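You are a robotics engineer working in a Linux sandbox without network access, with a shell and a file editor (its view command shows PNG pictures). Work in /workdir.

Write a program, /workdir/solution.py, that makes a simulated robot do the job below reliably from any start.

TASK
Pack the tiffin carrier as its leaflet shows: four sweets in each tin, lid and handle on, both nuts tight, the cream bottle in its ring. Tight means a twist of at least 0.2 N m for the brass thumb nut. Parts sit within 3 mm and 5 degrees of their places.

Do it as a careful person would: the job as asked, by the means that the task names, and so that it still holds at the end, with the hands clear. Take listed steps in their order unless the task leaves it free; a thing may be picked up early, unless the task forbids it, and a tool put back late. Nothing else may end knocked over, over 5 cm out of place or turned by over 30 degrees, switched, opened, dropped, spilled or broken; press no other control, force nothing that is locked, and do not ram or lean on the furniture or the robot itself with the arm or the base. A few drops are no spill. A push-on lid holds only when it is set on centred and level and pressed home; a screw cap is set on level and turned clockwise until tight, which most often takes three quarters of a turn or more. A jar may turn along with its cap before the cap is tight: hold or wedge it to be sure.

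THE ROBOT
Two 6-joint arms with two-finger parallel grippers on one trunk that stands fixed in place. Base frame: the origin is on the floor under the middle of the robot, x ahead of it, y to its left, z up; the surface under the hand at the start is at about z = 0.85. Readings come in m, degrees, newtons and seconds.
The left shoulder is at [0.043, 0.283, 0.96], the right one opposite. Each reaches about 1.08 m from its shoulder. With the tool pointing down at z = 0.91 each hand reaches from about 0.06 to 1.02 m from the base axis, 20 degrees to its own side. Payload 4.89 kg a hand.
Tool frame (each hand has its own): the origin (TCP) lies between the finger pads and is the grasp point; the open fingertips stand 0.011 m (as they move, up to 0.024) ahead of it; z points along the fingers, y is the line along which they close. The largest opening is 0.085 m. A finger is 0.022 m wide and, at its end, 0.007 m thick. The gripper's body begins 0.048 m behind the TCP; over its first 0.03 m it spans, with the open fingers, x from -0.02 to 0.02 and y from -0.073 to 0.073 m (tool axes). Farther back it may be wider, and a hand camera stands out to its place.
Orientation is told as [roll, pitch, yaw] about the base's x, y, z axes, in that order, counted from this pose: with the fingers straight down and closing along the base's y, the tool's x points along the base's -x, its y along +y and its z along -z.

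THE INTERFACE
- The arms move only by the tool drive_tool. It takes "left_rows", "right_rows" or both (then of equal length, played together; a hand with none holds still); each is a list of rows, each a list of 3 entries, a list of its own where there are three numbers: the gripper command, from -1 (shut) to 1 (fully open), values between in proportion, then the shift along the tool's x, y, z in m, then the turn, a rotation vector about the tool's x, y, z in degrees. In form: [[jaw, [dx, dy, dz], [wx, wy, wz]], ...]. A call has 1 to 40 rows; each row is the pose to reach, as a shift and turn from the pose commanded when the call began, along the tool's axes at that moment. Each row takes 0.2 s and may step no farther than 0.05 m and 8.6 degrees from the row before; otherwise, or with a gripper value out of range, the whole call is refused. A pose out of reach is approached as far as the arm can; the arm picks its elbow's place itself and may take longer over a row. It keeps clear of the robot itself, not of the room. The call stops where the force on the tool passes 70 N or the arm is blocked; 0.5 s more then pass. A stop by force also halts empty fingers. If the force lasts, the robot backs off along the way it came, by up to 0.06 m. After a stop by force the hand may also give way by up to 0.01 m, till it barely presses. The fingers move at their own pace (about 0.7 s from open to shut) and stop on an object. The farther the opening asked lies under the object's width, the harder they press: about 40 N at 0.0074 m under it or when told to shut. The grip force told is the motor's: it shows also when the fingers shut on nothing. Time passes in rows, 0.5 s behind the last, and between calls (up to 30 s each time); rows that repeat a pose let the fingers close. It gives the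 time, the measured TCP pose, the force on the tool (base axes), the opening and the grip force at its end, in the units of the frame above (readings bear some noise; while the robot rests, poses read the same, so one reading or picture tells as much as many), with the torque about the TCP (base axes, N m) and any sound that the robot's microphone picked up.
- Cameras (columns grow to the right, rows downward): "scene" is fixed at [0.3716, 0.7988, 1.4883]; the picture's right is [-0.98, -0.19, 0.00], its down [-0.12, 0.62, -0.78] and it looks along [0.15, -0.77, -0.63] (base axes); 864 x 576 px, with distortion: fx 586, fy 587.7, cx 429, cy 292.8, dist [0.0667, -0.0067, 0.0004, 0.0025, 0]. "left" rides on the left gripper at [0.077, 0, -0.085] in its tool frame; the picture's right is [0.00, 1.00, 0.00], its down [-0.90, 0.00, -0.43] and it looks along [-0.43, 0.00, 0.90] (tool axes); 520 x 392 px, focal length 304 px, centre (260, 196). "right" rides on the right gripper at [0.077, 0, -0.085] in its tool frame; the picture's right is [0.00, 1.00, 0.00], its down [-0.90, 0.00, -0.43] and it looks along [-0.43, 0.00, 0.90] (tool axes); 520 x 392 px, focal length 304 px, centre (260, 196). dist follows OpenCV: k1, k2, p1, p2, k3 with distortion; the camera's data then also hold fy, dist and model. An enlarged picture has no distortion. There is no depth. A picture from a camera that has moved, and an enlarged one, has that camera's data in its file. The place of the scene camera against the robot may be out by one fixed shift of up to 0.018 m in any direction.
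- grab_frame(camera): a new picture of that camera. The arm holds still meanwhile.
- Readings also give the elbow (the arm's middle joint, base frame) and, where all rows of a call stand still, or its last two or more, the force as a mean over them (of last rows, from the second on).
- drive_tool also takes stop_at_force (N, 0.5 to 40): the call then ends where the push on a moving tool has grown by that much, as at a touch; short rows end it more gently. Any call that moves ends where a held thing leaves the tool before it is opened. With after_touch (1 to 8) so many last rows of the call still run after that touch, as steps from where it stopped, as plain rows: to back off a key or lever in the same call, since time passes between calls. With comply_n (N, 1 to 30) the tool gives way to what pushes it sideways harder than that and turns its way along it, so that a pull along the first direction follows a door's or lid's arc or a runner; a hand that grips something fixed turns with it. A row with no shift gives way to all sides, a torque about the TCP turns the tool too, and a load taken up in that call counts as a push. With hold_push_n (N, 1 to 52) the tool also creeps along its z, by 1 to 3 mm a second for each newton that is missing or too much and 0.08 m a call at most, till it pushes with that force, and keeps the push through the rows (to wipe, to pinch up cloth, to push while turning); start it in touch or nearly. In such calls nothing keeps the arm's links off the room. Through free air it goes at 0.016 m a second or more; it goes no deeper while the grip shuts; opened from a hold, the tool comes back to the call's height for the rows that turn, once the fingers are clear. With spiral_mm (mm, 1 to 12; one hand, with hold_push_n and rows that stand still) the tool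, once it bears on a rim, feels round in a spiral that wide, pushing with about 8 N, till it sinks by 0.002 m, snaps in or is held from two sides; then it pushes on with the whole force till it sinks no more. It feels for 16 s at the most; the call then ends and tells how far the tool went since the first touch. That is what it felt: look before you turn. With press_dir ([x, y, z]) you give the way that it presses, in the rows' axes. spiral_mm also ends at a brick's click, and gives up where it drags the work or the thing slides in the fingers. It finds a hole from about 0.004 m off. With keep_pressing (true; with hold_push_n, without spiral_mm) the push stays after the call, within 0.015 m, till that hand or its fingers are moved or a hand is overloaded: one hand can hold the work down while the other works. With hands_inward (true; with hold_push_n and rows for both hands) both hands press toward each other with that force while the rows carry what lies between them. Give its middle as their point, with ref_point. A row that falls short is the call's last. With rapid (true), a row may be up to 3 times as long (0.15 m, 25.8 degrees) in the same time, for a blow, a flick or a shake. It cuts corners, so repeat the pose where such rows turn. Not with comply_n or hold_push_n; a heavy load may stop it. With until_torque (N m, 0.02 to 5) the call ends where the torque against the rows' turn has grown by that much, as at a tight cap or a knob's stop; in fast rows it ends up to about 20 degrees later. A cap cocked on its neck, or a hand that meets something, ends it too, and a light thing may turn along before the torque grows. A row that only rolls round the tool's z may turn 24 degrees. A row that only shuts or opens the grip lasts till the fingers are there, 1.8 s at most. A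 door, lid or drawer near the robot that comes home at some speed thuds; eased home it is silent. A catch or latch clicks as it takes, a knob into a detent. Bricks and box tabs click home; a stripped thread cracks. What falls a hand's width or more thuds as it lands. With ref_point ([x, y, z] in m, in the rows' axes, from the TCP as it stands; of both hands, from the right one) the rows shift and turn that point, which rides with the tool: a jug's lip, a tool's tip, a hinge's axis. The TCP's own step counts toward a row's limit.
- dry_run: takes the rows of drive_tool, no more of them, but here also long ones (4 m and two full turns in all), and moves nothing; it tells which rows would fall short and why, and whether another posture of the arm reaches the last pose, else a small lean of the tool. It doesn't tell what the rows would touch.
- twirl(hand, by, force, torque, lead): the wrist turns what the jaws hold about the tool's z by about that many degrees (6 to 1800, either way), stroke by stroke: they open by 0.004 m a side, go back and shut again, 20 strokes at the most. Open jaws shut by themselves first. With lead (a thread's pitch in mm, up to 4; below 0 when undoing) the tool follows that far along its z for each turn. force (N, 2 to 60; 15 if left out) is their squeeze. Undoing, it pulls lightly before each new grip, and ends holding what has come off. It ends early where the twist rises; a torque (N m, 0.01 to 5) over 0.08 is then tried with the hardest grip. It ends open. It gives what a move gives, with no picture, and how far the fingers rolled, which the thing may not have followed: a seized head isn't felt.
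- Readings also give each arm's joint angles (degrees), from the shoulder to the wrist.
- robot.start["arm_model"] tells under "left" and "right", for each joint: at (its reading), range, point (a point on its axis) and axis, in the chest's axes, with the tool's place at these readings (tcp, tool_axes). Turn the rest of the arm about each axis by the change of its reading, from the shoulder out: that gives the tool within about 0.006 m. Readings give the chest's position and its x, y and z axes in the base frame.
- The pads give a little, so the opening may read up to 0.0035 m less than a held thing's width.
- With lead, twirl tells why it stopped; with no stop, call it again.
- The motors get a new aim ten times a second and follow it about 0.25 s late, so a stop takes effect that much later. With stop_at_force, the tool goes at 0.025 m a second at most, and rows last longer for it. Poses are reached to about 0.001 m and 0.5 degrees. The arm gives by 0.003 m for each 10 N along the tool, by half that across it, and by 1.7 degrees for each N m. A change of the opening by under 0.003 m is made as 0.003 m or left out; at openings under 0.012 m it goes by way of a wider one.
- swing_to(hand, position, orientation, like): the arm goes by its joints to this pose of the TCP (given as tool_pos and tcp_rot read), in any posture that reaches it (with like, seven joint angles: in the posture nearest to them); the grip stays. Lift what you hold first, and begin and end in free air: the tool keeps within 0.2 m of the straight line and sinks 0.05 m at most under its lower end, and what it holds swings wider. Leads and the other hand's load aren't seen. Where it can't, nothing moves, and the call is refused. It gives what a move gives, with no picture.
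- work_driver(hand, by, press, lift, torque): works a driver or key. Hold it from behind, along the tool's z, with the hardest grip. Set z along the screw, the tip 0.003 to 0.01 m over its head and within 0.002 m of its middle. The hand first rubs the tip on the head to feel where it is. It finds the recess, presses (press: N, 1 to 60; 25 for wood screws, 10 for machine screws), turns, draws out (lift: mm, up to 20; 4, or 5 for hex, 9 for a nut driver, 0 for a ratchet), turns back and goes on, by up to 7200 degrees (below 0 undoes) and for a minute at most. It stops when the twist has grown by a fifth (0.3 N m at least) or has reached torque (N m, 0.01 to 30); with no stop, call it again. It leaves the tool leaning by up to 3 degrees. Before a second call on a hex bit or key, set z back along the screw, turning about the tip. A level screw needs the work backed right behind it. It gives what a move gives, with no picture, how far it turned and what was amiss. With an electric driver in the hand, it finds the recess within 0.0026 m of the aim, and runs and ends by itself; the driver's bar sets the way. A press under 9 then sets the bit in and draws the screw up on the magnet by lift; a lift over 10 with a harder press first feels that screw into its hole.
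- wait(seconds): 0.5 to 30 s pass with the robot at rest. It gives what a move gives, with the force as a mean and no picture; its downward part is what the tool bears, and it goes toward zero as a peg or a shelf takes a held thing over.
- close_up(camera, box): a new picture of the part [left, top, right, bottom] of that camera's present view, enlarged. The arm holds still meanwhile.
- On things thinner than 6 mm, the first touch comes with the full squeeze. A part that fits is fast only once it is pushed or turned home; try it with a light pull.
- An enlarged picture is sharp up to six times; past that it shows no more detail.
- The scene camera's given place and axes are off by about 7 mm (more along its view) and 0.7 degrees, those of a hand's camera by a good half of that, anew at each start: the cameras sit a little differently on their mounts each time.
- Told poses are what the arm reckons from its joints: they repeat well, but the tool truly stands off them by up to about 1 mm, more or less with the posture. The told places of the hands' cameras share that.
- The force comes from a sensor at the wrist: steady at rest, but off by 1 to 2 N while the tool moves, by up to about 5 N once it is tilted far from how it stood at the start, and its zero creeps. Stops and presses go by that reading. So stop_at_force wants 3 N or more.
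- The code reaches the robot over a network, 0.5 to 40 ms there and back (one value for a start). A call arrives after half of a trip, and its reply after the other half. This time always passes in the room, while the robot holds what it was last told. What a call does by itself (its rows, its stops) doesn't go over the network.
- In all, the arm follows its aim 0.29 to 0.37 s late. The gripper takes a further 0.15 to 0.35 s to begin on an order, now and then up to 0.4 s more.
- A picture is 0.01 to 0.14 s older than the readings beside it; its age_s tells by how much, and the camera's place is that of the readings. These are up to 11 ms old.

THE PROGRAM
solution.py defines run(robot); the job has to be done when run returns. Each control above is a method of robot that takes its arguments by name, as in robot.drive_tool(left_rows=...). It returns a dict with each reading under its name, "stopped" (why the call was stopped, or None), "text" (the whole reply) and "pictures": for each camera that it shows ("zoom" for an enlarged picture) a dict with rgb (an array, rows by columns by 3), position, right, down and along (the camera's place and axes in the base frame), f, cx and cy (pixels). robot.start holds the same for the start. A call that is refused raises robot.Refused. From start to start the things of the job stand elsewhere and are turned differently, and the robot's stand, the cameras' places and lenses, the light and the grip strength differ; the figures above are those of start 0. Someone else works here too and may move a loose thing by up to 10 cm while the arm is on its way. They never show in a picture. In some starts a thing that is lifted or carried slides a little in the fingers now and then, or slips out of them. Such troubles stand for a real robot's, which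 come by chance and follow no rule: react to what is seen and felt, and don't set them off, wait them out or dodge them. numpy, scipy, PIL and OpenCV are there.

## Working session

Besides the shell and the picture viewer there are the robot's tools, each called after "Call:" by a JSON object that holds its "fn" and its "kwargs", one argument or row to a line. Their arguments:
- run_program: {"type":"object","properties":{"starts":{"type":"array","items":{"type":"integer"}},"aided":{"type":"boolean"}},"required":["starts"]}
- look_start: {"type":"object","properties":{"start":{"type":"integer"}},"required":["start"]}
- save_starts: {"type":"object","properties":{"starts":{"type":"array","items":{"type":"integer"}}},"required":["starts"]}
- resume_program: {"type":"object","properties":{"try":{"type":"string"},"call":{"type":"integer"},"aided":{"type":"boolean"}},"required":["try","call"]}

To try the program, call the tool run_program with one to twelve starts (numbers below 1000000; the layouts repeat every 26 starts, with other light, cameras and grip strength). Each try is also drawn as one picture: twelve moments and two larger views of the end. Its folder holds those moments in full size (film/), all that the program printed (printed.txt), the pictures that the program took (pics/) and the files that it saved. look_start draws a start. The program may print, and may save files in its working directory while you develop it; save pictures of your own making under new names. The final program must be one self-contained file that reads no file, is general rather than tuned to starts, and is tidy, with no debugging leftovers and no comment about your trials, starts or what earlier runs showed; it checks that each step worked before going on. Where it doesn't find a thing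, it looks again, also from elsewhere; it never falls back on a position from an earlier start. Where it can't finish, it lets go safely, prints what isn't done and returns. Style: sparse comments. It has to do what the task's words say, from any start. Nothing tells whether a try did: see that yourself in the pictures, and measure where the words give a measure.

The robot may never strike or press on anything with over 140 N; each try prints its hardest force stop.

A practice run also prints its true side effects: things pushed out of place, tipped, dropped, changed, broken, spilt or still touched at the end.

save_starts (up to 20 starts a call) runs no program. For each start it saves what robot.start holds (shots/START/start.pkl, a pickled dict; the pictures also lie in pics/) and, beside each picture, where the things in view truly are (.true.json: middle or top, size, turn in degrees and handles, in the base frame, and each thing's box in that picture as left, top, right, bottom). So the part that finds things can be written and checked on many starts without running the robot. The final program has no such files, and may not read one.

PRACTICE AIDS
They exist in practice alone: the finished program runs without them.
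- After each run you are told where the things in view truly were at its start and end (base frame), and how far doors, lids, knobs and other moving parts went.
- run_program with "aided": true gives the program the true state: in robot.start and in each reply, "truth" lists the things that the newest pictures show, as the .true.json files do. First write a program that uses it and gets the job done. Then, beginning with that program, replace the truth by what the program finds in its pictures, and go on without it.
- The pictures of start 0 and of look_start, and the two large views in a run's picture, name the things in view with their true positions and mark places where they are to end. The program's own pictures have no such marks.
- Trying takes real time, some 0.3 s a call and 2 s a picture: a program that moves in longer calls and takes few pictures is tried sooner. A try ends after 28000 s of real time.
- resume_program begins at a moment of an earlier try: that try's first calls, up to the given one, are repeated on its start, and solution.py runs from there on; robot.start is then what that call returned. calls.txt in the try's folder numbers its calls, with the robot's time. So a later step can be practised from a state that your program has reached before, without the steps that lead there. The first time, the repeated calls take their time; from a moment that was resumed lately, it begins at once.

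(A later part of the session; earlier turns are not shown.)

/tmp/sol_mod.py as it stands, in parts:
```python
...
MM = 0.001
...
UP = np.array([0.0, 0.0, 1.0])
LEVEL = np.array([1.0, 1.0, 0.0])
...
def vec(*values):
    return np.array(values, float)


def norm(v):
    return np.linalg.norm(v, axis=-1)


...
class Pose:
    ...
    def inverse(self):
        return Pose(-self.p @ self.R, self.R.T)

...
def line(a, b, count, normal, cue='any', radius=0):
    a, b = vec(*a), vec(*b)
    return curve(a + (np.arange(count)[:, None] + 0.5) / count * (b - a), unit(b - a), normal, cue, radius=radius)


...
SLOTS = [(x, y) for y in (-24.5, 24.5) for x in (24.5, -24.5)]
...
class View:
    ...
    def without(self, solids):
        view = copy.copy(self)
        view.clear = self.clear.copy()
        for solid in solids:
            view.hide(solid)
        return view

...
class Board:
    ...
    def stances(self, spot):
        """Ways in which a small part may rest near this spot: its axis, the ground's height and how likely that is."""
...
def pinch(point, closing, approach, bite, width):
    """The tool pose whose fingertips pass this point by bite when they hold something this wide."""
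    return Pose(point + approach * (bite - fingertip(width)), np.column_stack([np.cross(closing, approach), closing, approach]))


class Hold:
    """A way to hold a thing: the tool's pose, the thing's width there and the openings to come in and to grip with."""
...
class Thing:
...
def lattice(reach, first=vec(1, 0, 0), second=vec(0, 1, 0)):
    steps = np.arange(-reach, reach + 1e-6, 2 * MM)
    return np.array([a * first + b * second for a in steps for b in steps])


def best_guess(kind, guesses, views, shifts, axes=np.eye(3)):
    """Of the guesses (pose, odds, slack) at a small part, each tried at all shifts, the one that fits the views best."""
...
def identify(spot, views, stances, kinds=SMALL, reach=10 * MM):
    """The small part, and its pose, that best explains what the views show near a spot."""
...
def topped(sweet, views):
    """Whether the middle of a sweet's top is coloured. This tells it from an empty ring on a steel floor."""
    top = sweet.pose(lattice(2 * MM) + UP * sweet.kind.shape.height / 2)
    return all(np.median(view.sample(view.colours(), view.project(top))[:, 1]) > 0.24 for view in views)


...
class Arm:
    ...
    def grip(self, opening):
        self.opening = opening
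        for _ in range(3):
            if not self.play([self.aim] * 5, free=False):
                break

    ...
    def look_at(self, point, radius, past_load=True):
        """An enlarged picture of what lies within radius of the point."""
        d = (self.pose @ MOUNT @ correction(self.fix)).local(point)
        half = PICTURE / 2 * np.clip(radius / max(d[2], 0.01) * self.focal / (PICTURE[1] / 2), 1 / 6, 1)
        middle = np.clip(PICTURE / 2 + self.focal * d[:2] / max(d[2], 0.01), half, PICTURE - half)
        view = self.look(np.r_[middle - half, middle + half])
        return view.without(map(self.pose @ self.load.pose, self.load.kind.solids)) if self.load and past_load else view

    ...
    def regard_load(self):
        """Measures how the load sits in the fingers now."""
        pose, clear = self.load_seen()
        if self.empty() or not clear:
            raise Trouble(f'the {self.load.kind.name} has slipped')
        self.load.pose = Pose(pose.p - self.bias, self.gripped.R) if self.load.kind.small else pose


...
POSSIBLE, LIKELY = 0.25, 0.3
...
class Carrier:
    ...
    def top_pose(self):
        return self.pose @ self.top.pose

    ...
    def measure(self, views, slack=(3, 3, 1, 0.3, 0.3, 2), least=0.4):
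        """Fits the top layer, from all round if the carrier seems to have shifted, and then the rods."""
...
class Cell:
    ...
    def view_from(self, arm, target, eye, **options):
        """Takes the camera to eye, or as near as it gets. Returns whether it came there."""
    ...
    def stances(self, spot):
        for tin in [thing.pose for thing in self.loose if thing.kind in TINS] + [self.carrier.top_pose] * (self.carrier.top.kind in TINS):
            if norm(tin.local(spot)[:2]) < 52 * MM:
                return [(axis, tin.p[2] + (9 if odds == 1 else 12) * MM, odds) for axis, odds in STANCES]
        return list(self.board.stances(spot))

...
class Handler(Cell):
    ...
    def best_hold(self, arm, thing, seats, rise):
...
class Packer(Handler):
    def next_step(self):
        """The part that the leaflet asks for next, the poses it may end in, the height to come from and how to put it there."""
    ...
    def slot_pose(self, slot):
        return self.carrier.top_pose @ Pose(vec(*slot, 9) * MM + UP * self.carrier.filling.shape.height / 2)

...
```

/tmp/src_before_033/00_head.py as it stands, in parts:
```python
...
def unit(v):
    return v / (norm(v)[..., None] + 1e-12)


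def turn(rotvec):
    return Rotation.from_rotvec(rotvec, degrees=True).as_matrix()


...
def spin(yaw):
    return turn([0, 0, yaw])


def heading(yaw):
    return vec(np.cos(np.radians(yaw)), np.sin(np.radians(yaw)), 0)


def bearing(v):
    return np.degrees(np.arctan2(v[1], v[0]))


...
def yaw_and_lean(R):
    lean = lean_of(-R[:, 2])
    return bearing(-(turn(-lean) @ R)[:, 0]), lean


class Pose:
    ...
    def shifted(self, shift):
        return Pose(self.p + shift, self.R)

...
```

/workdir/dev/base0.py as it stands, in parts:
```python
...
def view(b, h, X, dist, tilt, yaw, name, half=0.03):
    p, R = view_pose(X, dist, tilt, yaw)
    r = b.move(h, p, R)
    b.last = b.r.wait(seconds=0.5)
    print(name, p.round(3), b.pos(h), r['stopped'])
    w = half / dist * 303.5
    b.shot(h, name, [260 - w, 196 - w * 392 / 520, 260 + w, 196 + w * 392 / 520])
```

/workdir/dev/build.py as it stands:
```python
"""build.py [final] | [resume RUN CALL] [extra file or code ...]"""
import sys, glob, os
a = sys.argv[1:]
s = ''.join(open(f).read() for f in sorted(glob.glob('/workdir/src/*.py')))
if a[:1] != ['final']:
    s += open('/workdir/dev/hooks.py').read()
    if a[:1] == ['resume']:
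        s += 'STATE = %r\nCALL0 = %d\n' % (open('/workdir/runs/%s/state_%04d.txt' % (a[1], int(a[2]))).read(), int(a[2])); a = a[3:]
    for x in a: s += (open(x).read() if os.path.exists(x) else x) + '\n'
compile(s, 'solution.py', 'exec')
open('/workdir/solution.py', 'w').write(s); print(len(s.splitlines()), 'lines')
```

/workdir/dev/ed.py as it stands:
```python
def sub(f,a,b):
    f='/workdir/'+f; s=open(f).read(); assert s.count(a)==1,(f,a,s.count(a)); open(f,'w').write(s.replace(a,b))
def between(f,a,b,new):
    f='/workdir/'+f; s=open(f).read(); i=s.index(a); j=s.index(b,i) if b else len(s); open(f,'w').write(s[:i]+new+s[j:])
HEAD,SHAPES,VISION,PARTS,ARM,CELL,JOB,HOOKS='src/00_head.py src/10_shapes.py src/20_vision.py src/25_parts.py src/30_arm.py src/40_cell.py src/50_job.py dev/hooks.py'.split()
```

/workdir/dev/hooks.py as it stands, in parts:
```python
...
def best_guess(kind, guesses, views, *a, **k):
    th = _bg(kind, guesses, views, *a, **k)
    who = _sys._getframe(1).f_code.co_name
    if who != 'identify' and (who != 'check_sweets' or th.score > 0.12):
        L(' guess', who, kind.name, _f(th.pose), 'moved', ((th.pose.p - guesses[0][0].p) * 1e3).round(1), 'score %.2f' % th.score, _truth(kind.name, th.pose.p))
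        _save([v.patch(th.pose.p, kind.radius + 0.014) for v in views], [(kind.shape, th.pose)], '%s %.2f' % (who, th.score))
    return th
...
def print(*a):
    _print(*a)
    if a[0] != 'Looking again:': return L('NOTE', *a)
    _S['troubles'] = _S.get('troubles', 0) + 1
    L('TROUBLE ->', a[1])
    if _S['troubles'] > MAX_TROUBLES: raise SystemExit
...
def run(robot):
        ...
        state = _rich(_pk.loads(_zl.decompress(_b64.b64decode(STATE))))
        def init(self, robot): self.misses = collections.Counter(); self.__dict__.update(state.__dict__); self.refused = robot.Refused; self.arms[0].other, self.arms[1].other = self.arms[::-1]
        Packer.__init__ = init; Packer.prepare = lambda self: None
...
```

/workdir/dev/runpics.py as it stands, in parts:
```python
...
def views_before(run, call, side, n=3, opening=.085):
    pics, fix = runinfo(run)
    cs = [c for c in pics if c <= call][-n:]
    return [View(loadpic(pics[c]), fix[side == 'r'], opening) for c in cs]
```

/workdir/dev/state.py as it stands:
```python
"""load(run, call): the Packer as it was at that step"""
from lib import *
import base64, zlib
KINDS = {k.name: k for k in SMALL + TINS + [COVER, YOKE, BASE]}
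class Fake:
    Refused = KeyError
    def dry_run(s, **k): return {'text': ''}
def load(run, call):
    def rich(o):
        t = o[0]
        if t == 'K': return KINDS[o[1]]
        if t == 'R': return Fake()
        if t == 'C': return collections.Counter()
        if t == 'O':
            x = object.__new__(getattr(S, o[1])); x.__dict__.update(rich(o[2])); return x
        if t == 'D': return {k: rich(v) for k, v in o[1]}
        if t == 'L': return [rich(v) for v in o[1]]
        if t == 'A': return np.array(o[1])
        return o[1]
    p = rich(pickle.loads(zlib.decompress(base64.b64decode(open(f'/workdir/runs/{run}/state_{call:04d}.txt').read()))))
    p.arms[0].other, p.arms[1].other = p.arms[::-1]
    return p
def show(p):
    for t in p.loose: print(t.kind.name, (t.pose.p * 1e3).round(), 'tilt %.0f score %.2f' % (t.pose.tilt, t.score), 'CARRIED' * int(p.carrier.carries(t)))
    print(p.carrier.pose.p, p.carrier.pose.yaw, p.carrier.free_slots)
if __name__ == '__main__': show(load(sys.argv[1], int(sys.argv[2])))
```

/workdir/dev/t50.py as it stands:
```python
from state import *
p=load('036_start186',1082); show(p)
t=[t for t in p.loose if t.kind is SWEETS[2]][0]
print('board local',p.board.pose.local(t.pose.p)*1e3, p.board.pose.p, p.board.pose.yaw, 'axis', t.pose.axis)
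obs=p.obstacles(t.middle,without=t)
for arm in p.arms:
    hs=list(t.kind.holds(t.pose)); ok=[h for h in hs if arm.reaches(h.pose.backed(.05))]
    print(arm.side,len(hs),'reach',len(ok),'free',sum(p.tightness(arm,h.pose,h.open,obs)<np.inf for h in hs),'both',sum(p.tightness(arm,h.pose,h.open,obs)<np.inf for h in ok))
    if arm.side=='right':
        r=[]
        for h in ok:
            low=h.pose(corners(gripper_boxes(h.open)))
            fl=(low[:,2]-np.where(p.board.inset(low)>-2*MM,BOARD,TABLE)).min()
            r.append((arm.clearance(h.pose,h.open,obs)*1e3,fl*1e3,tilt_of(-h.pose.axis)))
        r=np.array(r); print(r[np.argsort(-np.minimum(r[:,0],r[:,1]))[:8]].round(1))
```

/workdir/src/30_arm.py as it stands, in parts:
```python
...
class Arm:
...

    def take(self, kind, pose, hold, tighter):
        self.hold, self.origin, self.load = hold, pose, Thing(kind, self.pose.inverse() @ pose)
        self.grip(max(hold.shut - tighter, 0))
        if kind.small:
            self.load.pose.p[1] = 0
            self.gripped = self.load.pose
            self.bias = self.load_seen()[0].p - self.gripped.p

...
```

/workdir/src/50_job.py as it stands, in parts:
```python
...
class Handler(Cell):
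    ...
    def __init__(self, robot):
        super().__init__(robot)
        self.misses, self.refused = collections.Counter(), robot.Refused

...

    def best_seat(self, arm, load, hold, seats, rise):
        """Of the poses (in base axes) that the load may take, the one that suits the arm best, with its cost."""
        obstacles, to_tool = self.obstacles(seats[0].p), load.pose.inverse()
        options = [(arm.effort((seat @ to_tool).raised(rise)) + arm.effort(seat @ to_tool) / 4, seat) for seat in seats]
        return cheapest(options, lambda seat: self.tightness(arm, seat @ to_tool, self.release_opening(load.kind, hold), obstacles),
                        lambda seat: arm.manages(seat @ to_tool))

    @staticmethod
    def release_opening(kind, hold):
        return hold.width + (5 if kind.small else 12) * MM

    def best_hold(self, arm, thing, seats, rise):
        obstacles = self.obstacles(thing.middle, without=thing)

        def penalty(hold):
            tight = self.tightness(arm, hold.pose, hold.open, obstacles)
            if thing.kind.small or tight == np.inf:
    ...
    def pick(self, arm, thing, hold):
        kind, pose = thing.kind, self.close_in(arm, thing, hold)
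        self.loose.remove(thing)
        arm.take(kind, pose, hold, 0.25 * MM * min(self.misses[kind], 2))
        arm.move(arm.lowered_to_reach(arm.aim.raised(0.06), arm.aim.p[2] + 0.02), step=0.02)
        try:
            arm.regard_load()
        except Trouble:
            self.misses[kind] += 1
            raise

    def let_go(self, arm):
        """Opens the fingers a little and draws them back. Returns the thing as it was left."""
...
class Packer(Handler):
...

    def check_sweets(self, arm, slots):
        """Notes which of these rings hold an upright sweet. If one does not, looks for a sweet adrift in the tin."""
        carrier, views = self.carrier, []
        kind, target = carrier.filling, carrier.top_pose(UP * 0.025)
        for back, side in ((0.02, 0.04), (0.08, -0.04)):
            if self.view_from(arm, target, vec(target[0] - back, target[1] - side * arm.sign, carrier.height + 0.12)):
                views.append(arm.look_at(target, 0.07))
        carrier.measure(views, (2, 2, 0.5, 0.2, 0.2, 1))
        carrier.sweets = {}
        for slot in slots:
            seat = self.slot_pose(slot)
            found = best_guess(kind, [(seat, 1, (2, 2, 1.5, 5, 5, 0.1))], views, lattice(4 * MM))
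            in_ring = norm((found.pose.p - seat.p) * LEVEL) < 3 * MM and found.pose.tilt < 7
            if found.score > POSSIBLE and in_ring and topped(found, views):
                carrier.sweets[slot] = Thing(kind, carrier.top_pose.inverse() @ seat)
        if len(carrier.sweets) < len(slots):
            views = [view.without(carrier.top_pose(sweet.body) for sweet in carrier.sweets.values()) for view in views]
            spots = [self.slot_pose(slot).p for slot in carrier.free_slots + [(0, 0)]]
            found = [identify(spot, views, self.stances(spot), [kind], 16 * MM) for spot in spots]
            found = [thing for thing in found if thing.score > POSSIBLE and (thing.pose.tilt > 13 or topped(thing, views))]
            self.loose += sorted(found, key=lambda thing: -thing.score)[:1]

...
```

```bash
cd /workdir/dev; cat runpics.py; cat > e1.py <<'E'
from ed import *
sub(ARM,"""    def take(self, kind, pose, hold, tighter):
        self.hold, self.origin, self.load = hold, pose, Thing(kind, self.pose.inverse() @ pose)
        self.grip(max(hold.shut - tighter, 0))
""","""    def pinch_gently(self, opening):
        \"\"\"Closes a little farther each time until the fingers feel the sweet. The jaws make no small steps, so they back off.\"\"\"
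        self.grip(opening)
        for tighter in vec(0.5, 1, 1.5, 2, 2.7, 3.5, 4.5, 5.5, 6.5) * MM:
            if self.squeeze > 0.25:
                break
            self.grip(opening + 4 * MM)
            self.grip(opening - tighter)

    def take(self, kind, pose, hold):
        self.hold, self.origin, self.load = hold, pose, Thing(kind, self.pose.inverse() @ pose)
        (self.pinch_gently if kind.soft else self.grip)(hold.shut)
""")
sub(JOB,"self.misses, self.refused = collections.Counter(), robot.Refused","self.refused = robot.Refused")
sub(JOB,"""        arm.take(kind, pose, hold, 0.25 * MM * min(self.misses[kind], 2))
""","""        arm.take(kind, pose, hold)
""")
sub(JOB,"""        try:
            arm.regard_load()
        except Trouble:
            self.misses[kind] += 1
            raise
""","""        arm.regard_load()
""")
between(JOB,"    def check_sweets(self, arm, slots):","    @staticmethod\n    def enters",'''    def ring_filled(self, slot, views):
        seat = self.slot_pose(slot)
        found = best_guess(self.carrier.filling, [(seat, 1, (2, 2, 1.5, 5, 5, 0.1))], views, lattice(4 * MM))
        centred = norm((found.pose.p - seat.p) * LEVEL) < 3 * MM and found.pose.tilt < 7
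        return found.score > POSSIBLE and centred and topped(found, views)

    def check_sweets(self, arm, slots):
        """Notes which of these rings hold an upright sweet. If one does not, looks for a sweet adrift in the tin."""
        carrier, views = self.carrier, []
        kind, target = carrier.filling, carrier.top_pose(UP * 0.025)
        for eyes in (((0.02, 0.04), (0.08, -0.04)), ((0.02, -0.05), (0.08, 0.05))):
            for back, side in eyes:
                if self.view_from(arm, target, vec(target[0] - back, target[1] - side * arm.sign, carrier.height + 0.12)):
                    views.append(arm.look_at(target, 0.07))
            carrier.measure(views, (2, 2, 0.5, 0.2, 0.2, 1))
            carrier.sweets = {slot: Thing(kind, carrier.top_pose.inverse() @ self.slot_pose(slot))
                              for slot in slots if self.ring_filled(slot, views)}
            if len(carrier.sweets) == len(slots):
                return
        views = [view.without(carrier.top_pose(sweet.body) for sweet in carrier.sweets.values()) for view in views]
        spots = [self.slot_pose(slot).p for slot in carrier.free_slots + [(0, 0)]]
        found = [identify(spot, views, self.stances(spot), [kind], 16 * MM) for spot in spots]
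        found = [thing for thing in found if thing.score > POSSIBLE and (thing.pose.tilt > 13 or topped(thing, views))]
        self.loose += sorted(found, key=lambda thing: -thing.score)[:1]

''')
sub(HOOKS,"who != 'identify' and (who != 'check_sweets' or th.score > 0.12):","who != 'identify' and (who != 'ring_filled' or th.score > 0.12):\n        who = who.replace('ring_filled', 'check_sweets')")
E
python3 e1.py; cat > t53.py <<'E'
from state import *
from runpics import *
for run,c,c2 in (('036_start186',534,540),('035_start163',436,442)):
    p=load(run,c)
    v=views_before(run,c,'r',2); v2=views_before(run,c2,'r',3)
    for slot in SLOTS[:2]:
        seat=p.slot_pose(slot)
        for vs in (v,v+v2[:1],v+v2[1:2],v+v2[2:],v+v2[::2],v+v2):
            f=best_guess(p.carrier.filling,[(seat,1,(2,2,1.5,5,5,.1))],vs,lattice(4*MM))
            print(run,slot,len(vs),((f.pose.p-seat.p)*1e3).round(1),'%.1f %.2f'%(f.pose.tilt,f.score))
        if run[:3]=='036': break
E
python3 build.py 'MAX_TROUBLES=7' >/dev/null; export OMP_NUM_THREADS=1 OPENBLAS_NUM_THREADS=1; python3 t53.py
```

```text
from lib import *
import re
def runinfo(run):
    d = f'/workdir/runs/{run}'
    calls = [int(l.split()[0]) for l in open(d + '/calls.txt') if 'grab_frame' in l or 'close_up' in l]
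    fs = sorted(glob.glob(d + '/pics/*.png'), key=lambda f: int(os.path.basename(f).split('_')[0]))[3:]
    fix = []
    for l in open(d + '/log.txt', errors='replace'):
        m = re.search(r'calibrate True \[(.*?)\] \[(.*?)\]', l)
        if m: fix.append(np.r_[np.array(m[1].split(), float) * MM, np.radians(np.array(m[2].split(), float))])
    return dict(zip(calls, fs)), fix
def views_before(run, call, side, n=3, opening=.085):
    pics, fix = runinfo(run)
    cs = [c for c in pics if c <= call][-n:]
    return [View(loadpic(pics[c]), fix[side == 'r'], opening) for c in cs]
036_start186 (24.5, -24.5) 2 [-4.   0.5  0.2] 1.1 0.45
036_start186 (24.5, -24.5) 3 [-3.9  0.4  0.2] 0.9 0.44
036_start186 (24.5, -24.5) 3 [-3.7  0.6 -0. ] 2.6 0.49
036_start186 (24.5, -24.5) 3 [-2.3 -0.1 -0.9] 5.2 0.51
036_start186 (24.5, -24.5) 4 [-2.3 -0.2 -1. ] 5.4 0.53
036_start186 (24.5, -24.5) 5 [-2.1 -0.3 -1.3] 5.2 0.54
035_start163 (24.5, -24.5) 2 [-0.2 -1.3 -1. ] 2.0 0.52
035_start163 (24.5, -24.5) 3 [-0.4 -1.4 -0.8] 1.6 0.50
035_start163 (24.5, -24.5) 3 [-0.3 -1.3 -0.6] 1.7 0.51
035_start163 (24.5, -24.5) 3 [-0.1 -1.5 -1.5] 0.6 0.52
035_start163 (24.5, -24.5) 4 [-0.2 -1.6 -1.4] 0.7 0.51
035_start163 (24.5, -24.5) 5 [-0.1 -1.3 -1.6] 0.7 0.52
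035_start163 (-24.5, -24.5) 2 [-2.  -2.6 -0.8] 3.8 0.44
035_start163 (-24.5, -24.5) 3 [-2.1 -2.4 -0.9] 3.6 0.47
035_start163 (-24.5, -24.5) 3 [-1.9 -2.6 -1. ] 3.5 0.45
035_start163 (-24.5, -24.5) 3 [-2.1 -2.7 -0.7] 5.2 0.44
035_start163 (-24.5, -24.5) 4 [-2.1 -2.6 -0.9] 5.1 0.46
035_start163 (-24.5, -24.5) 5 [-2.1 -2.6 -1. ] 5.0 0.46
```

```bash
cd /workdir/dev; cat > e2.py <<'E'
from ed import *
between(PARTS,"    def holds(self, pose):\n        upright","def metal",'''    def closings(self, pose):
        """Lines along which the fingers may close, with their costs. A lying sweet that is taken askew turns in them."""
        if not 13 <= pose.tilt <= 165:
            return [(heading(yaw), 0) for yaw in range(0, 360, 10)]
        across = map(heading, bearing(pose.axis) + vec(90, -90, 75, -75, 105, -105))
        across = [unit(line - pose.axis * (pose.axis @ line)) for line in across]
        askew = map(heading, range(0, 360, 20)) if self.soft and pose.tilt > 60 else ()
        return [(line, 60 * abs(line[2])) for line in across] + [(line, 120 + 60 * abs(line @ pose.axis)) for line in askew]

    def holds(self, pose):
        upright = pose.tilt < 13
        height, width, bite = self.grips[0 if upright else -1]
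        point = pose.p + pose.axis * (height * MM - self.shape.height / 2)
        for (closing, cost), pitch in itertools.product(self.closings(pose), (0, 15, -15) if upright else range(-45, 46, 5)):
            approach = turn(closing * pitch) @ unit(closing * closing[2] - UP)
            slant = np.degrees(np.arccos(np.clip(-approach @ pose.axis, -1, 1)))
            for shallow, aside, gap in itertools.product((0, 3), (0, 5), (11, 7)):
                tool = pinch(point, closing, approach, (bite - shallow) * MM, width * MM)
                tool = tool.shifted(tool.R[:, 0] * np.copysign(aside * MM, tool.R[2, 0] + 1e-6))
                extra = (slant / 3 + 0.6 * aside) * (8 if upright else 1) + 2 * shallow + (11 - gap)
                yield Hold(tool, width, gap, self.pinched, cost + extra)


''')
E
python3 e2.py; python3 build.py 'MAX_TROUBLES=7' >/dev/null; export OMP_NUM_THREADS=1 OPENBLAS_NUM_THREADS=1; cat >> t50.py <<'E'
import time
kind,seats,rise,_=p.next_step()
for dy in (0,0.05,0.15):
  for yaw in (0,30,60,90,120,150):
    t2=Thing(t.kind,Pose(t.pose.p+vec(0,dy,0),spin(yaw)@t.pose.R)); p.loose=[x for x in p.loose if x.kind is not t.kind]+[t2]
    t0=time.time(); c,h=p.best_hold(p.arms[1],t2,seats,rise)
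    print(dy,'axis %.0f'%bearing(t2.pose.axis),'%.0f'%c,h and (np.round(bearing(h.pose.R[:,1])),np.round(yaw_and_lean(h.pose.R)[1]),h.open),'%.1fs'%(time.time()-t0))
E
python3 t50.py | tail -30; cat ../src/00_head.py | sed -n 1,142p
```

```text
[ 0.61 -0.07  0.86] 89.82324544540556 [(-24.5, 24.5)]
board local [ 203.97 -218.92    7.44] [ 0.55 -0.07  0.86] -0.0352898264002579 axis [ 0.52 -0.85  0.12]
left 3648 reach 456 free 254 both 52
right 3648 reach 2904 free 280 both 179
[[ 7.2 10.3  5. ]
 [ 7.2 10.3  5. ]
 [ 7.   7.3  5. ]
 [ 7.   7.3  5. ]
 [ 7.  10.8  0. ]
 [ 6.9 10.8  0. ]
 [ 6.7  8.4 45. ]
 [ 6.7  8.4 45. ]]
0 axis -59 206 (np.float64(80.0), array([1., 5., 0.]), 0.044) 5.8s
0 axis -29 60 (np.float64(61.0), array([ 2., -1.,  0.]), 0.044) 2.1s
0 axis 1 38 (np.float64(91.0), array([-0.,  5.,  0.]), 0.044) 2.3s
0 axis 31 62 (np.float64(121.0), array([-2., -1.,  0.]), 0.044) 2.1s
0 axis 61 208 (np.float64(100.0), array([-1.,  5.,  0.]), 0.044) 5.9s
0 axis 91 215 (np.float64(80.0), array([ -6., -34.,   0.]), 0.044) 8.4s
0.05 axis -59 207 (np.float64(80.0), array([1., 5., 0.]), 0.044) 6.2s
0.05 axis -29 60 (np.float64(61.0), array([ 2., -1.,  0.]), 0.044) 2.2s
0.05 axis 1 38 (np.float64(91.0), array([-0.,  5.,  0.]), 0.044) 2.3s
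0.05 axis 31 63 (np.float64(121.0), array([-2., -1.,  0.]), 0.044) 2.0s
0.05 axis 61 208 (np.float64(100.0), array([-1.,  5.,  0.]), 0.044) 6.2s
0.05 axis 91 215 (np.float64(80.0), array([ -6., -34.,   0.]), 0.044) 9.2s
0.15 axis -59 207 (np.float64(80.0), array([1., 5., 0.]), 0.044) 6.9s
0.15 axis -29 60 (np.float64(61.0), array([4., 4., 0.]), 0.044) 3.1s
0.15 axis 1 38 (np.float64(91.0), array([-0.,  5.,  0.]), 0.044) 2.1s
0.15 axis 31 64 (np.float64(121.0), array([-4.,  3.,  0.]), 0.044) 2.5s
0.15 axis 61 207 (np.float64(100.0), array([-1.,  5.,  0.]), 0.044) 6.2s
0.15 axis 91 217 (np.float64(100.0), array([-1.,  5.,  0.]), 0.044) 8.9s
"""Packs the tiffin carrier: tins, sweets, lid, handle, nuts and bottle, guided by the hand cameras."""
import collections
import contextlib
import copy
import itertools
import re

import cv2
import numpy as np
from scipy.linalg import block_diag
from scipy.ndimage import gaussian_filter1d, maximum_filter
from scipy.spatial import cKDTree
from scipy.spatial.transform import Rotation

MM = 0.001
TABLE = 0.850
BOARD = 0.858
UP = np.array([0.0, 0.0, 1.0])
LEVEL = np.array([1.0, 1.0, 0.0])
DOWN = np.diag([-1.0, 1.0, -1.0])
PICTURE = np.array([520, 392])
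CAMERA_AT = np.array([0.077, 0.0, -0.085])
CAMERA_AXES = np.array([[0, -0.90317, -0.42928], [1, 0, 0], [0, -0.42928, 0.90317]])


class Trouble(Exception):
    """A step did not work."""


# ---------------------------------------------------------------- geometry

def vec(*values):
    return np.array(values, float)


def norm(v):
    return np.linalg.norm(v, axis=-1)


def unit(v):
    return v / (norm(v)[..., None] + 1e-12)


def turn(rotvec):
    return Rotation.from_rotvec(rotvec, degrees=True).as_matrix()


def turn_vector(R):
    return Rotation.from_matrix(R).as_rotvec(degrees=True)


def turn_onto(a, b):
    return turn(unit(np.cross(a, b)) * np.degrees(np.arccos(np.clip(a @ b, -1, 1))))


def spin(yaw):
    return turn([0, 0, yaw])


def heading(yaw):
    return vec(np.cos(np.radians(yaw)), np.sin(np.radians(yaw)), 0)


def bearing(v):
    return np.degrees(np.arctan2(v[1], v[0]))


def wrap(angle, period=360):
    return (angle + period / 2) % period - period / 2


def tilt_of(axis):
    return np.degrees(np.arccos(np.clip(axis[2], -1, 1)))


def lean_of(axis):
    """The rotation vector that tips the vertical onto this axis."""
    return unit(np.cross(UP, axis) + [1e-9, 0, 0]) * tilt_of(axis)


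def tool_axes(yaw, lean=(0, 0, 0)):
    return turn(lean) @ spin(yaw) @ DOWN


def yaw_and_lean(R):
    lean = lean_of(-R[:, 2])
    return bearing(-(turn(-lean) @ R)[:, 0]), lean


class Pose:
    def __init__(self, p, R=np.eye(3)):
        self.p, self.R = np.array(p, float), np.array(R, float)

    def __matmul__(self, other):
        return Pose(self.p + self.R @ other.p, self.R @ other.R)

    def __call__(self, points):
        return points @ self.R.T + self.p

    def local(self, points):
        return (points - self.p) @ self.R

    def inverse(self):
        return Pose(-self.p @ self.R, self.R.T)

    def shifted(self, shift):
        return Pose(self.p + shift, self.R)

    def raised(self, height):
        return self.shifted(UP * height)

    def at_height(self, z):
        return self.raised(z - self.p[2])

    def backed(self, distance):
        return self.shifted(-self.R[:, 2] * distance)

    def spun(self, yaw):
        return Pose(self.p, self.R @ spin(yaw))

    def gap(self, other):
        return norm(other.p - self.p), norm(turn_vector(self.R.T @ other.R))

    @property
    def axis(self):
        return self.R[:, 2]

    @property
    def tilt(self):
        return tilt_of(self.axis)

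    @property
    def yaw(self):
        return bearing(self.R[:, 0])


MOUNT = Pose(CAMERA_AT, CAMERA_AXES)


def correction(six):
    return Pose(six[:3], Rotation.from_rotvec(six[3:]).as_matrix())
```

```bash
cd /workdir; python3 dev/build.py 'MAX_TROUBLES=7'; python3 -m pyflakes solution.py 2>/dev/null | head
```

```text
2024 lines
```

Call:
{"fn": "run_program", "kwargs": {
  "starts": [179,186,188,203,206,210,215,222]
}}

```text
start 179: the program ran to its end; ended at 2340 s after 2024 calls; force stops 0; side effects: pinto cream on the floor; picture: runs/037_start179/film.png
truly, at the start (base frame, m): tiffin frame middle [0.691, -0.02, 0.945], turned -90.0 degrees; green tiffin tin middle [0.776, 0.368, 0.882], turned 142.0 degrees; coconut pudding middle [0.709, -0.419, 0.868], turned 163.0 degrees; coconut pudding middle [0.654, -0.397, 0.868], turned 85.0 degrees; coconut pudding middle [0.493, -0.217, 0.868], turned -171.0 degrees; coconut pudding middle [0.563, -0.005, 0.868], turned 80.0 degrees; yellow tiffin tin middle [0.72, 0.155, 0.882], turned 0.0 degrees; golden yolk sweet middle [0.731, -0.363, 0.871], turned 90.0 degrees; golden yolk sweet middle [0.731, -0.297, 0.871], turned 107.0 degrees; golden yolk sweet middle [0.731, -0.231, 0.871], turned 124.0 degrees; golden yolk sweet middle [0.731, -0.165, 0.871], turned 141.0 degrees; pink tiffin tin middle [0.558, -0.335, 0.882], turned -90.0 degrees; flower dumpling middle [0.798, -0.402, 0.871], turned -152.0 degrees; flower dumpling middle [0.795, -0.297, 0.871], turned 107.0 degrees; flower dumpling middle [0.795, -0.231, 0.871], turned 124.0 degrees; flower dumpling middle [0.831, -0.17, 0.867], turned -82.0 degrees
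truly, at the end (base frame, m): tiffin frame middle [0.693, -0.019, 0.945], turned -91.0 degrees; green tiffin tin middle [0.717, -0.019, 0.888], turned 89.0 degrees; yellow tiffin tin middle [0.717, -0.019, 0.932], turned 89.0 degrees; pink tiffin tin middle [0.717, -0.019, 0.976], turned 89.0 degrees; blue tiffin lid middle [0.717, -0.02, 1.004], turned 89.0 degrees; tiffin handle middle [0.717, -0.019, 1.033], turned -92.0 degrees; little cream bottle middle [0.403, 0.211, 0.015], turned -105.0 degrees; brass thumb nut middle [0.715, -0.095, 1.03], turned 87.0 degrees; brass thumb nut middle [0.719, 0.055, 1.03], turned -66.0 degrees; wafer rolls bag middle [0.82, -0.489, 0.863]; impulse bag sealer film dial middle [0.999, -0.595, 0.906], turned to 0.0 degrees (shut 0.0, open 90.0); impulse bag sealer press arm middle [1.05, -0.413, 0.982], turned to -24.0 degrees (shut -24.0, open 0.0); impulse bag sealer middle [1.0, -0.45, 0.892], turned -90.0 degrees
truly, parts that move: impulse bag sealer film dial turns from 0 (shut) to 90 (open) degrees: 0 at the start, 0 to 0 on the way, 0 at the end; impulse bag sealer press arm turns from -24 (shut) to 0 (open) degrees: -24 at the start, -24 to -24 on the way, -24 at the end
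Looking again: the coconut pudding has slipped
Looking again: the left arm did not arrive (stopped in row 5 (left hand): the held thing left the tool; the commanded pose is now the measured one)
Looking again: the next part was not found where it can be taken
Looking again: the next part was not found where it can be taken
Looking again: the next part was not found where it can be taken
Looking again: the next part was not found where it can be taken
Looking again: the next part was not found where it can be taken
Looking again: the next part was not found where it can be taken

start 186: the program ran to its end; ended at 1601 s after 1000 calls; force stops 0; side effects: none; picture: runs/037_start186/film.png
truly, at the start (base frame, m): tiffin frame middle [0.591, -0.07, 0.945], turned -90.0 degrees; green tiffin tin middle [0.658, 0.329, 0.882], turned -96.0 degrees; coconut pudding middle [0.567, -0.413, 0.868], turned 90.0 degrees; coconut pudding middle [0.58, -0.347, 0.868], turned 2.0 degrees; coconut pudding middle [0.504, -0.191, 0.868], turned -80.0 degrees; coconut pudding middle [0.393, -0.124, 0.868], turned 12.0 degrees; yellow tiffin tin middle [0.62, 0.105, 0.882], turned 0.0 degrees; golden yolk sweet middle [0.625, -0.444, 0.871], turned -67.0 degrees; golden yolk sweet middle [0.693, -0.315, 0.871], turned 14.0 degrees; golden yolk sweet middle [0.631, -0.281, 0.871], turned 124.0 degrees; golden yolk sweet middle [0.732, -0.135, 0.867], turned 76.0 degrees; pink tiffin tin middle [0.423, -0.423, 0.882], turned 69.0 degrees; flower dumpling middle [0.695, -0.413, 0.871], turned 90.0 degrees; flower dumpling middle [0.762, -0.362, 0.863], turned 68.0 degrees; flower dumpling middle [0.619, -0.207, 0.871], turned 107.0 degrees; flower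 dumpling middle [0.732, -0.207, 0.867], turned -18.0 degrees
truly, at the end (base frame, m): tiffin frame middle [0.59, -0.069, 0.945], turned -91.0 degrees; green tiffin tin middle [0.614, -0.069, 0.888], turned -90.0 degrees; yellow tiffin tin middle [0.614, -0.069, 0.932], turned 89.0 degrees; pink tiffin tin middle [0.615, -0.069, 0.976], turned -91.0 degrees; blue tiffin lid middle [0.614, -0.069, 1.004], turned -90.0 degrees; little cream bottle middle [0.523, -0.068, 0.901], turned -47.0 degrees; brass thumb nut middle [0.615, 0.006, 1.03], turned 148.0 degrees; brass thumb nut middle [0.613, -0.144, 1.03], turned -176.0 degrees; cookie can lid middle [0.67, 0.6, 0.952], turned 90.0 degrees; empty cookie can middle [0.67, 0.49, 0.9], turned 90.0 degrees; cashew cookie middle [0.67, 0.6, 0.893], turned 90.0 degrees; full cookie can middle [0.67, 0.6, 0.9], turned 90.0 degrees; cashew cookie middle [0.67, 0.6, 0.884], turned 90.0 degrees; cashew cookie middle [0.67, 0.6, 0.875], turned 90.0 degrees; cookie can lid middle [0.665, 0.385, 0.852], turned 90.0 degrees; cashew cookie middle [0.67, 0.6, 0.866], turned 90.0 degrees
The carrier is packed.

start 188: the program ran to its end; ended at 1231 s after 1334 calls; force stops 0; side effects: pinto tako1 broken; picture: runs/037_start188/film.png
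truly, at the start (base frame, m): tiffin frame middle [0.639, -0.025, 0.945], turned -90.0 degrees; green tiffin tin middle [0.734, 0.325, 0.882], turned -8.0 degrees; coconut pudding middle [0.642, -0.371, 0.868], turned -21.0 degrees; coconut pudding middle [0.619, -0.295, 0.868], turned 80.0 degrees; coconut pudding middle [0.544, -0.218, 0.868], turned -159.0 degrees; coconut pudding middle [0.428, -0.154, 0.865], turned 149.0 degrees; yellow tiffin tin middle [0.668, 0.15, 0.882], turned 0.0 degrees; golden yolk sweet middle [0.619, -0.23, 0.871], turned -151.0 degrees; golden yolk sweet middle [0.819, -0.3, 0.863], turned -147.0 degrees; golden yolk sweet middle [0.678, -0.236, 0.871], turned 124.0 degrees; golden yolk sweet middle [0.662, -0.172, 0.871], turned -173.0 degrees; pink tiffin tin middle [0.505, -0.34, 0.882], turned -90.0 degrees; flower dumpling middle [0.745, -0.404, 0.871], turned 13.0 degrees; flower dumpling middle [0.742, -0.302, 0.871], turned 107.0 degrees; flower dumpling middle [0.742, -0.236, 0.871], turned 124.0 degrees; flower dumpling middle [0.78, -0.126, 0.867], turned 117.0 degrees
truly, at the end (base frame, m): tiffin frame middle [0.639, -0.025, 0.945], turned -90.0 degrees; green tiffin tin middle [0.663, -0.025, 0.888], turned -90.0 degrees; golden yolk sweet middle [0.835, -0.375, 0.863], turned -145.0 degrees; pink tiffin tin middle [0.505, -0.34, 0.882], turned -90.0 degrees; flower dumpling middle [0.631, 0.119, 0.871], turned 117.0 degrees; flower dumpling middle [0.742, -0.302, 0.871], turned 107.0 degrees; flower dumpling middle [0.742, -0.236, 0.871], turned 124.0 degrees; flower dumpling middle [0.78, -0.126, 0.867], turned 117.0 degrees; blue tiffin lid middle [0.488, 0.35, 0.869], turned -69.0 degrees; tiffin handle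 middle [0.483, -0.135, 0.887], turned -90.0 degrees; little cream bottle middle [0.455, 0.147, 0.895], turned 55.0 degrees; brass thumb nut middle [0.478, 0.09, 0.868], turned -30.0 degrees; brass thumb nut middle [0.543, 0.116, 0.868], turned 54.0 degrees; wafer rolls bag middle [0.77, -0.489, 0.863]; impulse bag sealer film dial middle [0.949, -0.595, 0.906], turned to 0.0 degrees (shut 0.0, open 90.0); ribbon reel middle [0.92, -0.75, 0.861], turned 90.0 degrees
truly, parts that move: impulse bag sealer film dial turns from 0 (shut) to 90 (open) degrees: 0 at the start, 0 to 0 on the way, 0 at the end
Looking again: the next part was not found where it can be taken
Looking again: the next part was not found where it can be taken
Looking again: the next part was not found where it can be taken
Looking again: the golden yolk sweet is no longer there
Looking again: the next part was not found where it can be taken
Looking again: the next part was not found where it can be taken
Looking again: the next part was not found where it can be taken
Looking again: the next part was not found where it can be taken

start 203: the program ran to its end; ended at 1761 s after 1139 calls; force stops 0; side effects: none; picture: runs/037_start203/film.png
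truly, at the start (base frame, m): tiffin frame middle [0.591, -0.02, 0.945], turned -90.0 degrees; green tiffin tin middle [0.688, 0.382, 0.882], turned -97.0 degrees; coconut pudding middle [0.587, -0.358, 0.868], turned 180.0 degrees; coconut pudding middle [0.567, -0.297, 0.868], turned 107.0 degrees; coconut pudding middle [0.542, -0.2, 0.868], turned -112.0 degrees; coconut pudding middle [0.524, -0.143, 0.868], turned 13.0 degrees; yellow tiffin tin middle [0.62, 0.155, 0.882], turned 0.0 degrees; golden yolk sweet middle [0.483, -0.209, 0.871], turned -32.0 degrees; golden yolk sweet middle [0.631, -0.297, 0.871], turned 107.0 degrees; golden yolk sweet middle [0.631, -0.231, 0.871], turned 124.0 degrees; golden yolk sweet middle [0.631, -0.165, 0.871], turned 141.0 degrees; pink tiffin tin middle [0.458, -0.335, 0.882], turned -90.0 degrees; flower dumpling middle [0.671, -0.356, 0.871], turned 36.0 degrees; flower dumpling middle [0.695, -0.297, 0.871], turned 107.0 degrees; flower dumpling middle [0.695, -0.231, 0.871], turned 124.0 degrees; flower dumpling middle [0.695, -0.165, 0.871], turned 141.0 degrees
truly, at the end (base frame, m): tiffin frame middle [0.59, -0.021, 0.945], turned -90.0 degrees; green tiffin tin middle [0.613, -0.021, 0.888], turned 90.0 degrees; yellow tiffin tin middle [0.614, -0.021, 0.932], turned -91.0 degrees; pink tiffin tin middle [0.614, -0.021, 0.976], turned 90.0 degrees; blue tiffin lid middle [0.614, -0.022, 1.004], turned 89.0 degrees; little cream bottle middle [0.522, -0.02, 0.901], turned 61.0 degrees; cookie can lid middle [0.67, 0.65, 0.952], turned 90.0 degrees; empty cookie can middle [0.67, 0.54, 0.9], turned 90.0 degrees; cookie can lid middle [0.665, 0.435, 0.852], turned 90.0 degrees; cashew cookie middle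 [0.67, 0.65, 0.893], turned 90.0 degrees; full cookie can middle [0.67, 0.65, 0.9], turned 90.0 degrees; cashew cookie middle [0.67, 0.65, 0.884], turned 90.0 degrees; cashew cookie middle [0.67, 0.65, 0.875], turned 90.0 degrees; wafer rolls bag middle [0.719, -0.489, 0.863]; cashew cookie middle [0.67, 0.65, 0.866], turned 90.0 degrees; cashew cookie middle [0.67, 0.65, 0.857], turned 90.0 degrees
Looking again: the next part was not found where it can be taken
The carrier is packed.

start 206: the program ran to its end; ended at 1478 s after 1501 calls; force stops 0; side effects: none; picture: runs/037_start206/film.png
truly, at the start (base frame, m): tiffin frame middle [0.591, -0.07, 0.945], turned -90.0 degrees; green tiffin tin middle [0.642, 0.323, 0.882], turned 156.0 degrees; coconut pudding middle [0.567, -0.413, 0.868], turned 90.0 degrees; coconut pudding middle [0.567, -0.347, 0.868], turned 107.0 degrees; coconut pudding middle [0.567, -0.281, 0.868], turned 124.0 degrees; coconut pudding middle [0.583, -0.212, 0.868], turned 53.0 degrees; yellow tiffin tin middle [0.62, 0.105, 0.882], turned 0.0 degrees; golden yolk sweet middle [0.627, -0.427, 0.871], turned -54.0 degrees; golden yolk sweet middle [0.631, -0.347, 0.871], turned 107.0 degrees; golden yolk sweet middle [0.653, -0.277, 0.871], turned -175.0 degrees; golden yolk sweet middle [0.656, -0.194, 0.871], turned 21.0 degrees; pink tiffin tin middle [0.458, -0.385, 0.882], turned -90.0 degrees; flower dumpling middle [0.505, -0.269, 0.871], turned -83.0 degrees; flower dumpling middle [0.771, -0.36, 0.863], turned 47.0 degrees; flower dumpling middle [0.74, -0.277, 0.863], turned -18.0 degrees; flower dumpling middle [0.711, -0.184, 0.871], turned -76.0 degrees
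truly, at the end (base frame, m): tiffin frame middle [0.591, -0.07, 0.945], turned -90.0 degrees; green tiffin tin middle [0.615, -0.069, 0.888], turned 90.0 degrees; yellow tiffin tin middle [0.615, -0.07, 0.932], turned 90.0 degrees; pink tiffin tin middle [0.616, -0.069, 0.976], turned 90.0 degrees; flower dumpling middle [0.64, -0.044, 0.973], turned -31.0 degrees; flower dumpling middle [0.593, -0.044, 0.973], turned -6.0 degrees; flower dumpling middle [0.789, -0.413, 0.865], turned 142.0 degrees; flower dumpling middle [0.641, -0.093, 0.973], turned 153.0 degrees; blue tiffin lid middle [0.461, 0.28, 0.869], turned 88.0 degrees; tiffin handle middle [0.435, -0.18, 0.887], turned -90.0 degrees; little cream bottle middle [0.415, 0.114, 0.895], turned -2.0 degrees; brass thumb nut middle [0.408, 0.008, 0.868], turned -47.0 degrees; brass thumb nut middle [0.408, 0.064, 0.868], turned 96.0 degrees; wafer rolls bag middle [0.72, -0.539, 0.863]; impulse bag sealer press arm middle [0.95, -0.463, 0.982], turned to -24.0 degrees (shut -24.0, open 0.0); impulse bag sealer middle [0.9, -0.5, 0.892], turned -90.0 degrees
truly, parts that move: impulse bag sealer press arm turns from -24 (shut) to 0 (open) degrees: -24 at the start, -24 to -24 on the way, -24 at the end
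Looking again: the right arm did not arrive (stopped in row 1 (right hand): the held thing left the tool; the commanded pose is now the measured one)
Looking again: the coconut pudding is no longer there
Looking again: the right arm did not arrive (stopped in row 4 (right hand): the held thing left the tool; the commanded pose is now the measured one)
Looking again: the flower dumpling has slipped
Looking again: the next part was not found where it can be taken
Looking again: the next part was not found where it can be taken
Looking again: the next part was not found where it can be taken
Looking again: the next part was not found where it can be taken

start 210: the program ran to its end; ended at 2065 s after 1403 calls; force stops 0; side effects: none; picture: runs/037_start210/film.png
truly, at the start (base frame, m): tiffin frame middle [0.541, -0.12, 0.945], turned -90.0 degrees; green tiffin tin middle [0.591, 0.225, 0.882], turned -95.0 degrees; coconut pudding middle [0.525, -0.448, 0.868], turned 7.0 degrees; coconut pudding middle [0.443, -0.512, 0.868], turned 74.0 degrees; coconut pudding middle [0.524, -0.239, 0.868], turned -102.0 degrees; coconut pudding middle [0.328, -0.078, 0.864], turned -98.0 degrees; yellow tiffin tin middle [0.57, 0.055, 0.882], turned 0.0 degrees; golden yolk sweet middle [0.518, -0.379, 0.871], turned -95.0 degrees; golden yolk sweet middle [0.581, -0.397, 0.871], turned 107.0 degrees; golden yolk sweet middle [0.699, -0.195, 0.865], turned -89.0 degrees; golden yolk sweet middle [0.581, -0.265, 0.871], turned 141.0 degrees; pink tiffin tin middle [0.389, -0.404, 0.882], turned -5.0 degrees; flower dumpling middle [0.543, -0.532, 0.867], turned -83.0 degrees; flower dumpling middle [0.698, -0.4, 0.863], turned -148.0 degrees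; flower dumpling middle [0.596, -0.342, 0.871], turned -109.0 degrees; flower dumpling middle [0.645, -0.265, 0.871], turned 141.0 degrees
truly, at the end (base frame, m): tiffin frame middle [0.542, -0.118, 0.945], turned -90.0 degrees; green tiffin tin middle [0.567, -0.118, 0.888], turned -90.0 degrees; yellow tiffin tin middle [0.567, -0.118, 0.932], turned 90.0 degrees; pink tiffin tin middle [0.567, -0.118, 0.976], turned 90.0 degrees; blue tiffin lid middle [0.566, -0.118, 1.004], turned 90.0 degrees; tiffin handle middle [0.566, -0.119, 1.033], turned -90.0 degrees; little cream bottle middle [0.474, -0.119, 0.901], turned -83.0 degrees; brass thumb nut middle [0.567, -0.193, 1.03], turned 168.0 degrees; brass thumb nut middle [0.566, -0.043, 1.03], turned -151.0 degrees; cookie can lid middle [0.62, 0.55, 0.952], turned 90.0 degrees; empty cookie can middle [0.62, 0.44, 0.9], turned 90.0 degrees; cashew cookie middle [0.62, 0.55, 0.893], turned 90.0 degrees; full cookie can middle [0.62, 0.55, 0.9], turned 90.0 degrees; cashew cookie middle [0.62, 0.55, 0.884], turned 90.0 degrees; cashew cookie middle [0.62, 0.55, 0.875], turned 90.0 degrees; cashew cookie middle [0.62, 0.55, 0.866], turned 90.0 degrees
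Looking again: the right arm did not arrive (stopped in row 1 (right hand): the held thing left the tool; the commanded pose is now the measured one)
Looking again: the right arm did not arrive (stopped in row 10 (right hand): the held thing left the tool; the commanded pose is now the measured one)
The carrier is packed.

start 215: the program ran to its end; ended at 1516 s after 955 calls; force stops 0; side effects: none; picture: runs/037_start215/film.png
truly, at the start (base frame, m): tiffin frame middle [0.591, -0.02, 0.945], turned -90.0 degrees; green tiffin tin middle [0.666, 0.34, 0.882], turned -56.0 degrees; coconut pudding middle [0.566, -0.402, 0.868], turned -128.0 degrees; coconut pudding middle [0.567, -0.297, 0.868], turned 107.0 degrees; coconut pudding middle [0.494, -0.2, 0.868], turned -1.0 degrees; coconut pudding middle [0.577, -0.171, 0.868], turned -171.0 degrees; yellow tiffin tin middle [0.62, 0.155, 0.882], turned 0.0 degrees; golden yolk sweet middle [0.631, -0.363, 0.871], turned 90.0 degrees; golden yolk sweet middle [0.631, -0.297, 0.871], turned 107.0 degrees; golden yolk sweet middle [0.633, -0.184, 0.871], turned 98.0 degrees; golden yolk sweet middle [0.732, -0.095, 0.867], turned -22.0 degrees; pink tiffin tin middle [0.424, -0.384, 0.882], turned 148.0 degrees; flower dumpling middle [0.695, -0.363, 0.871], turned 90.0 degrees; flower dumpling middle [0.715, -0.292, 0.871], turned 172.0 degrees; flower dumpling middle [0.695, -0.231, 0.871], turned 124.0 degrees; flower dumpling middle [0.695, -0.165, 0.871], turned 141.0 degrees
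truly, at the end (base frame, m): tiffin frame middle [0.59, -0.019, 0.945], turned -90.0 degrees; green tiffin tin middle [0.615, -0.02, 0.888], turned -90.0 degrees; yellow tiffin tin middle [0.614, -0.019, 0.932], turned -91.0 degrees; pink tiffin tin middle [0.614, -0.019, 0.976], turned -91.0 degrees; blue tiffin lid middle [0.615, -0.02, 1.004], turned -91.0 degrees; tiffin handle middle [0.614, -0.02, 1.033], turned 90.0 degrees; little cream bottle middle [0.522, -0.019, 0.901], turned -135.0 degrees; brass thumb nut middle [0.615, 0.056, 1.03], turned 57.0 degrees; brass thumb nut middle [0.614, -0.094, 1.03], turned 89.0 degrees; cookie can lid middle [0.67, 0.65, 0.952], turned 90.0 degrees; empty cookie can middle [0.67, 0.54, 0.9], turned 90.0 degrees; cookie can lid middle [0.665, 0.435, 0.852], turned 90.0 degrees; cashew cookie middle [0.67, 0.65, 0.893], turned 90.0 degrees; full cookie can middle [0.67, 0.65, 0.9], turned 90.0 degrees; cashew cookie middle [0.67, 0.65, 0.884], turned 90.0 degrees; cashew cookie middle [0.67, 0.65, 0.875], turned 90.0 degrees
The carrier is packed.

start 222: the program ran to its end; ended at 1638 s after 984 calls; force stops 0; side effects: none; picture: runs/037_start222/film.png
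truly, at the start (base frame, m): tiffin frame middle [0.641, 0.08, 0.945], turned -90.0 degrees; green tiffin tin middle [0.685, 0.467, 0.882], turned 154.0 degrees; coconut pudding middle [0.432, -0.067, 0.865], turned -40.0 degrees; coconut pudding middle [0.622, -0.332, 0.864], turned -43.0 degrees; coconut pudding middle [0.601, -0.183, 0.868], turned -41.0 degrees; coconut pudding middle [0.531, -0.118, 0.868], turned -64.0 degrees; yellow tiffin tin middle [0.67, 0.255, 0.882], turned 0.0 degrees; golden yolk sweet middle [0.617, -0.257, 0.871], turned -107.0 degrees; golden yolk sweet middle [0.681, -0.197, 0.871], turned 107.0 degrees; golden yolk sweet middle [0.681, -0.131, 0.871], turned 124.0 degrees; golden yolk sweet middle [0.681, -0.065, 0.871], turned 141.0 degrees; pink tiffin tin middle [0.491, -0.244, 0.882], turned -85.0 degrees; flower dumpling middle [0.73, -0.249, 0.871], turned 173.0 degrees; flower dumpling middle [0.815, -0.202, 0.863], turned -11.0 degrees; flower dumpling middle [0.745, -0.131, 0.871], turned 124.0 degrees; flower dumpling middle [0.782, -0.027, 0.867], turned 54.0 degrees
truly, at the end (base frame, m): tiffin frame middle [0.643, 0.08, 0.945], turned -90.0 degrees; green tiffin tin middle [0.666, 0.081, 0.888], turned -90.0 degrees; yellow tiffin tin middle [0.667, 0.08, 0.932], turned -90.0 degrees; pink tiffin tin middle [0.667, 0.08, 0.976], turned -90.0 degrees; blue tiffin lid middle [0.667, 0.08, 1.004], turned 89.0 degrees; tiffin handle middle [0.666, 0.081, 1.033], turned -91.0 degrees; little cream bottle middle [0.575, 0.081, 0.901], turned -171.0 degrees; brass thumb nut middle [0.666, 0.005, 1.03], turned -53.0 degrees; brass thumb nut middle [0.667, 0.155, 1.03], turned -166.0 degrees; cookie can lid middle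 [0.715, 0.535, 0.852], turned 90.0 degrees; empty cookie can middle [0.72, 0.64, 0.9], turned 90.0 degrees
The carrier is packed.
```

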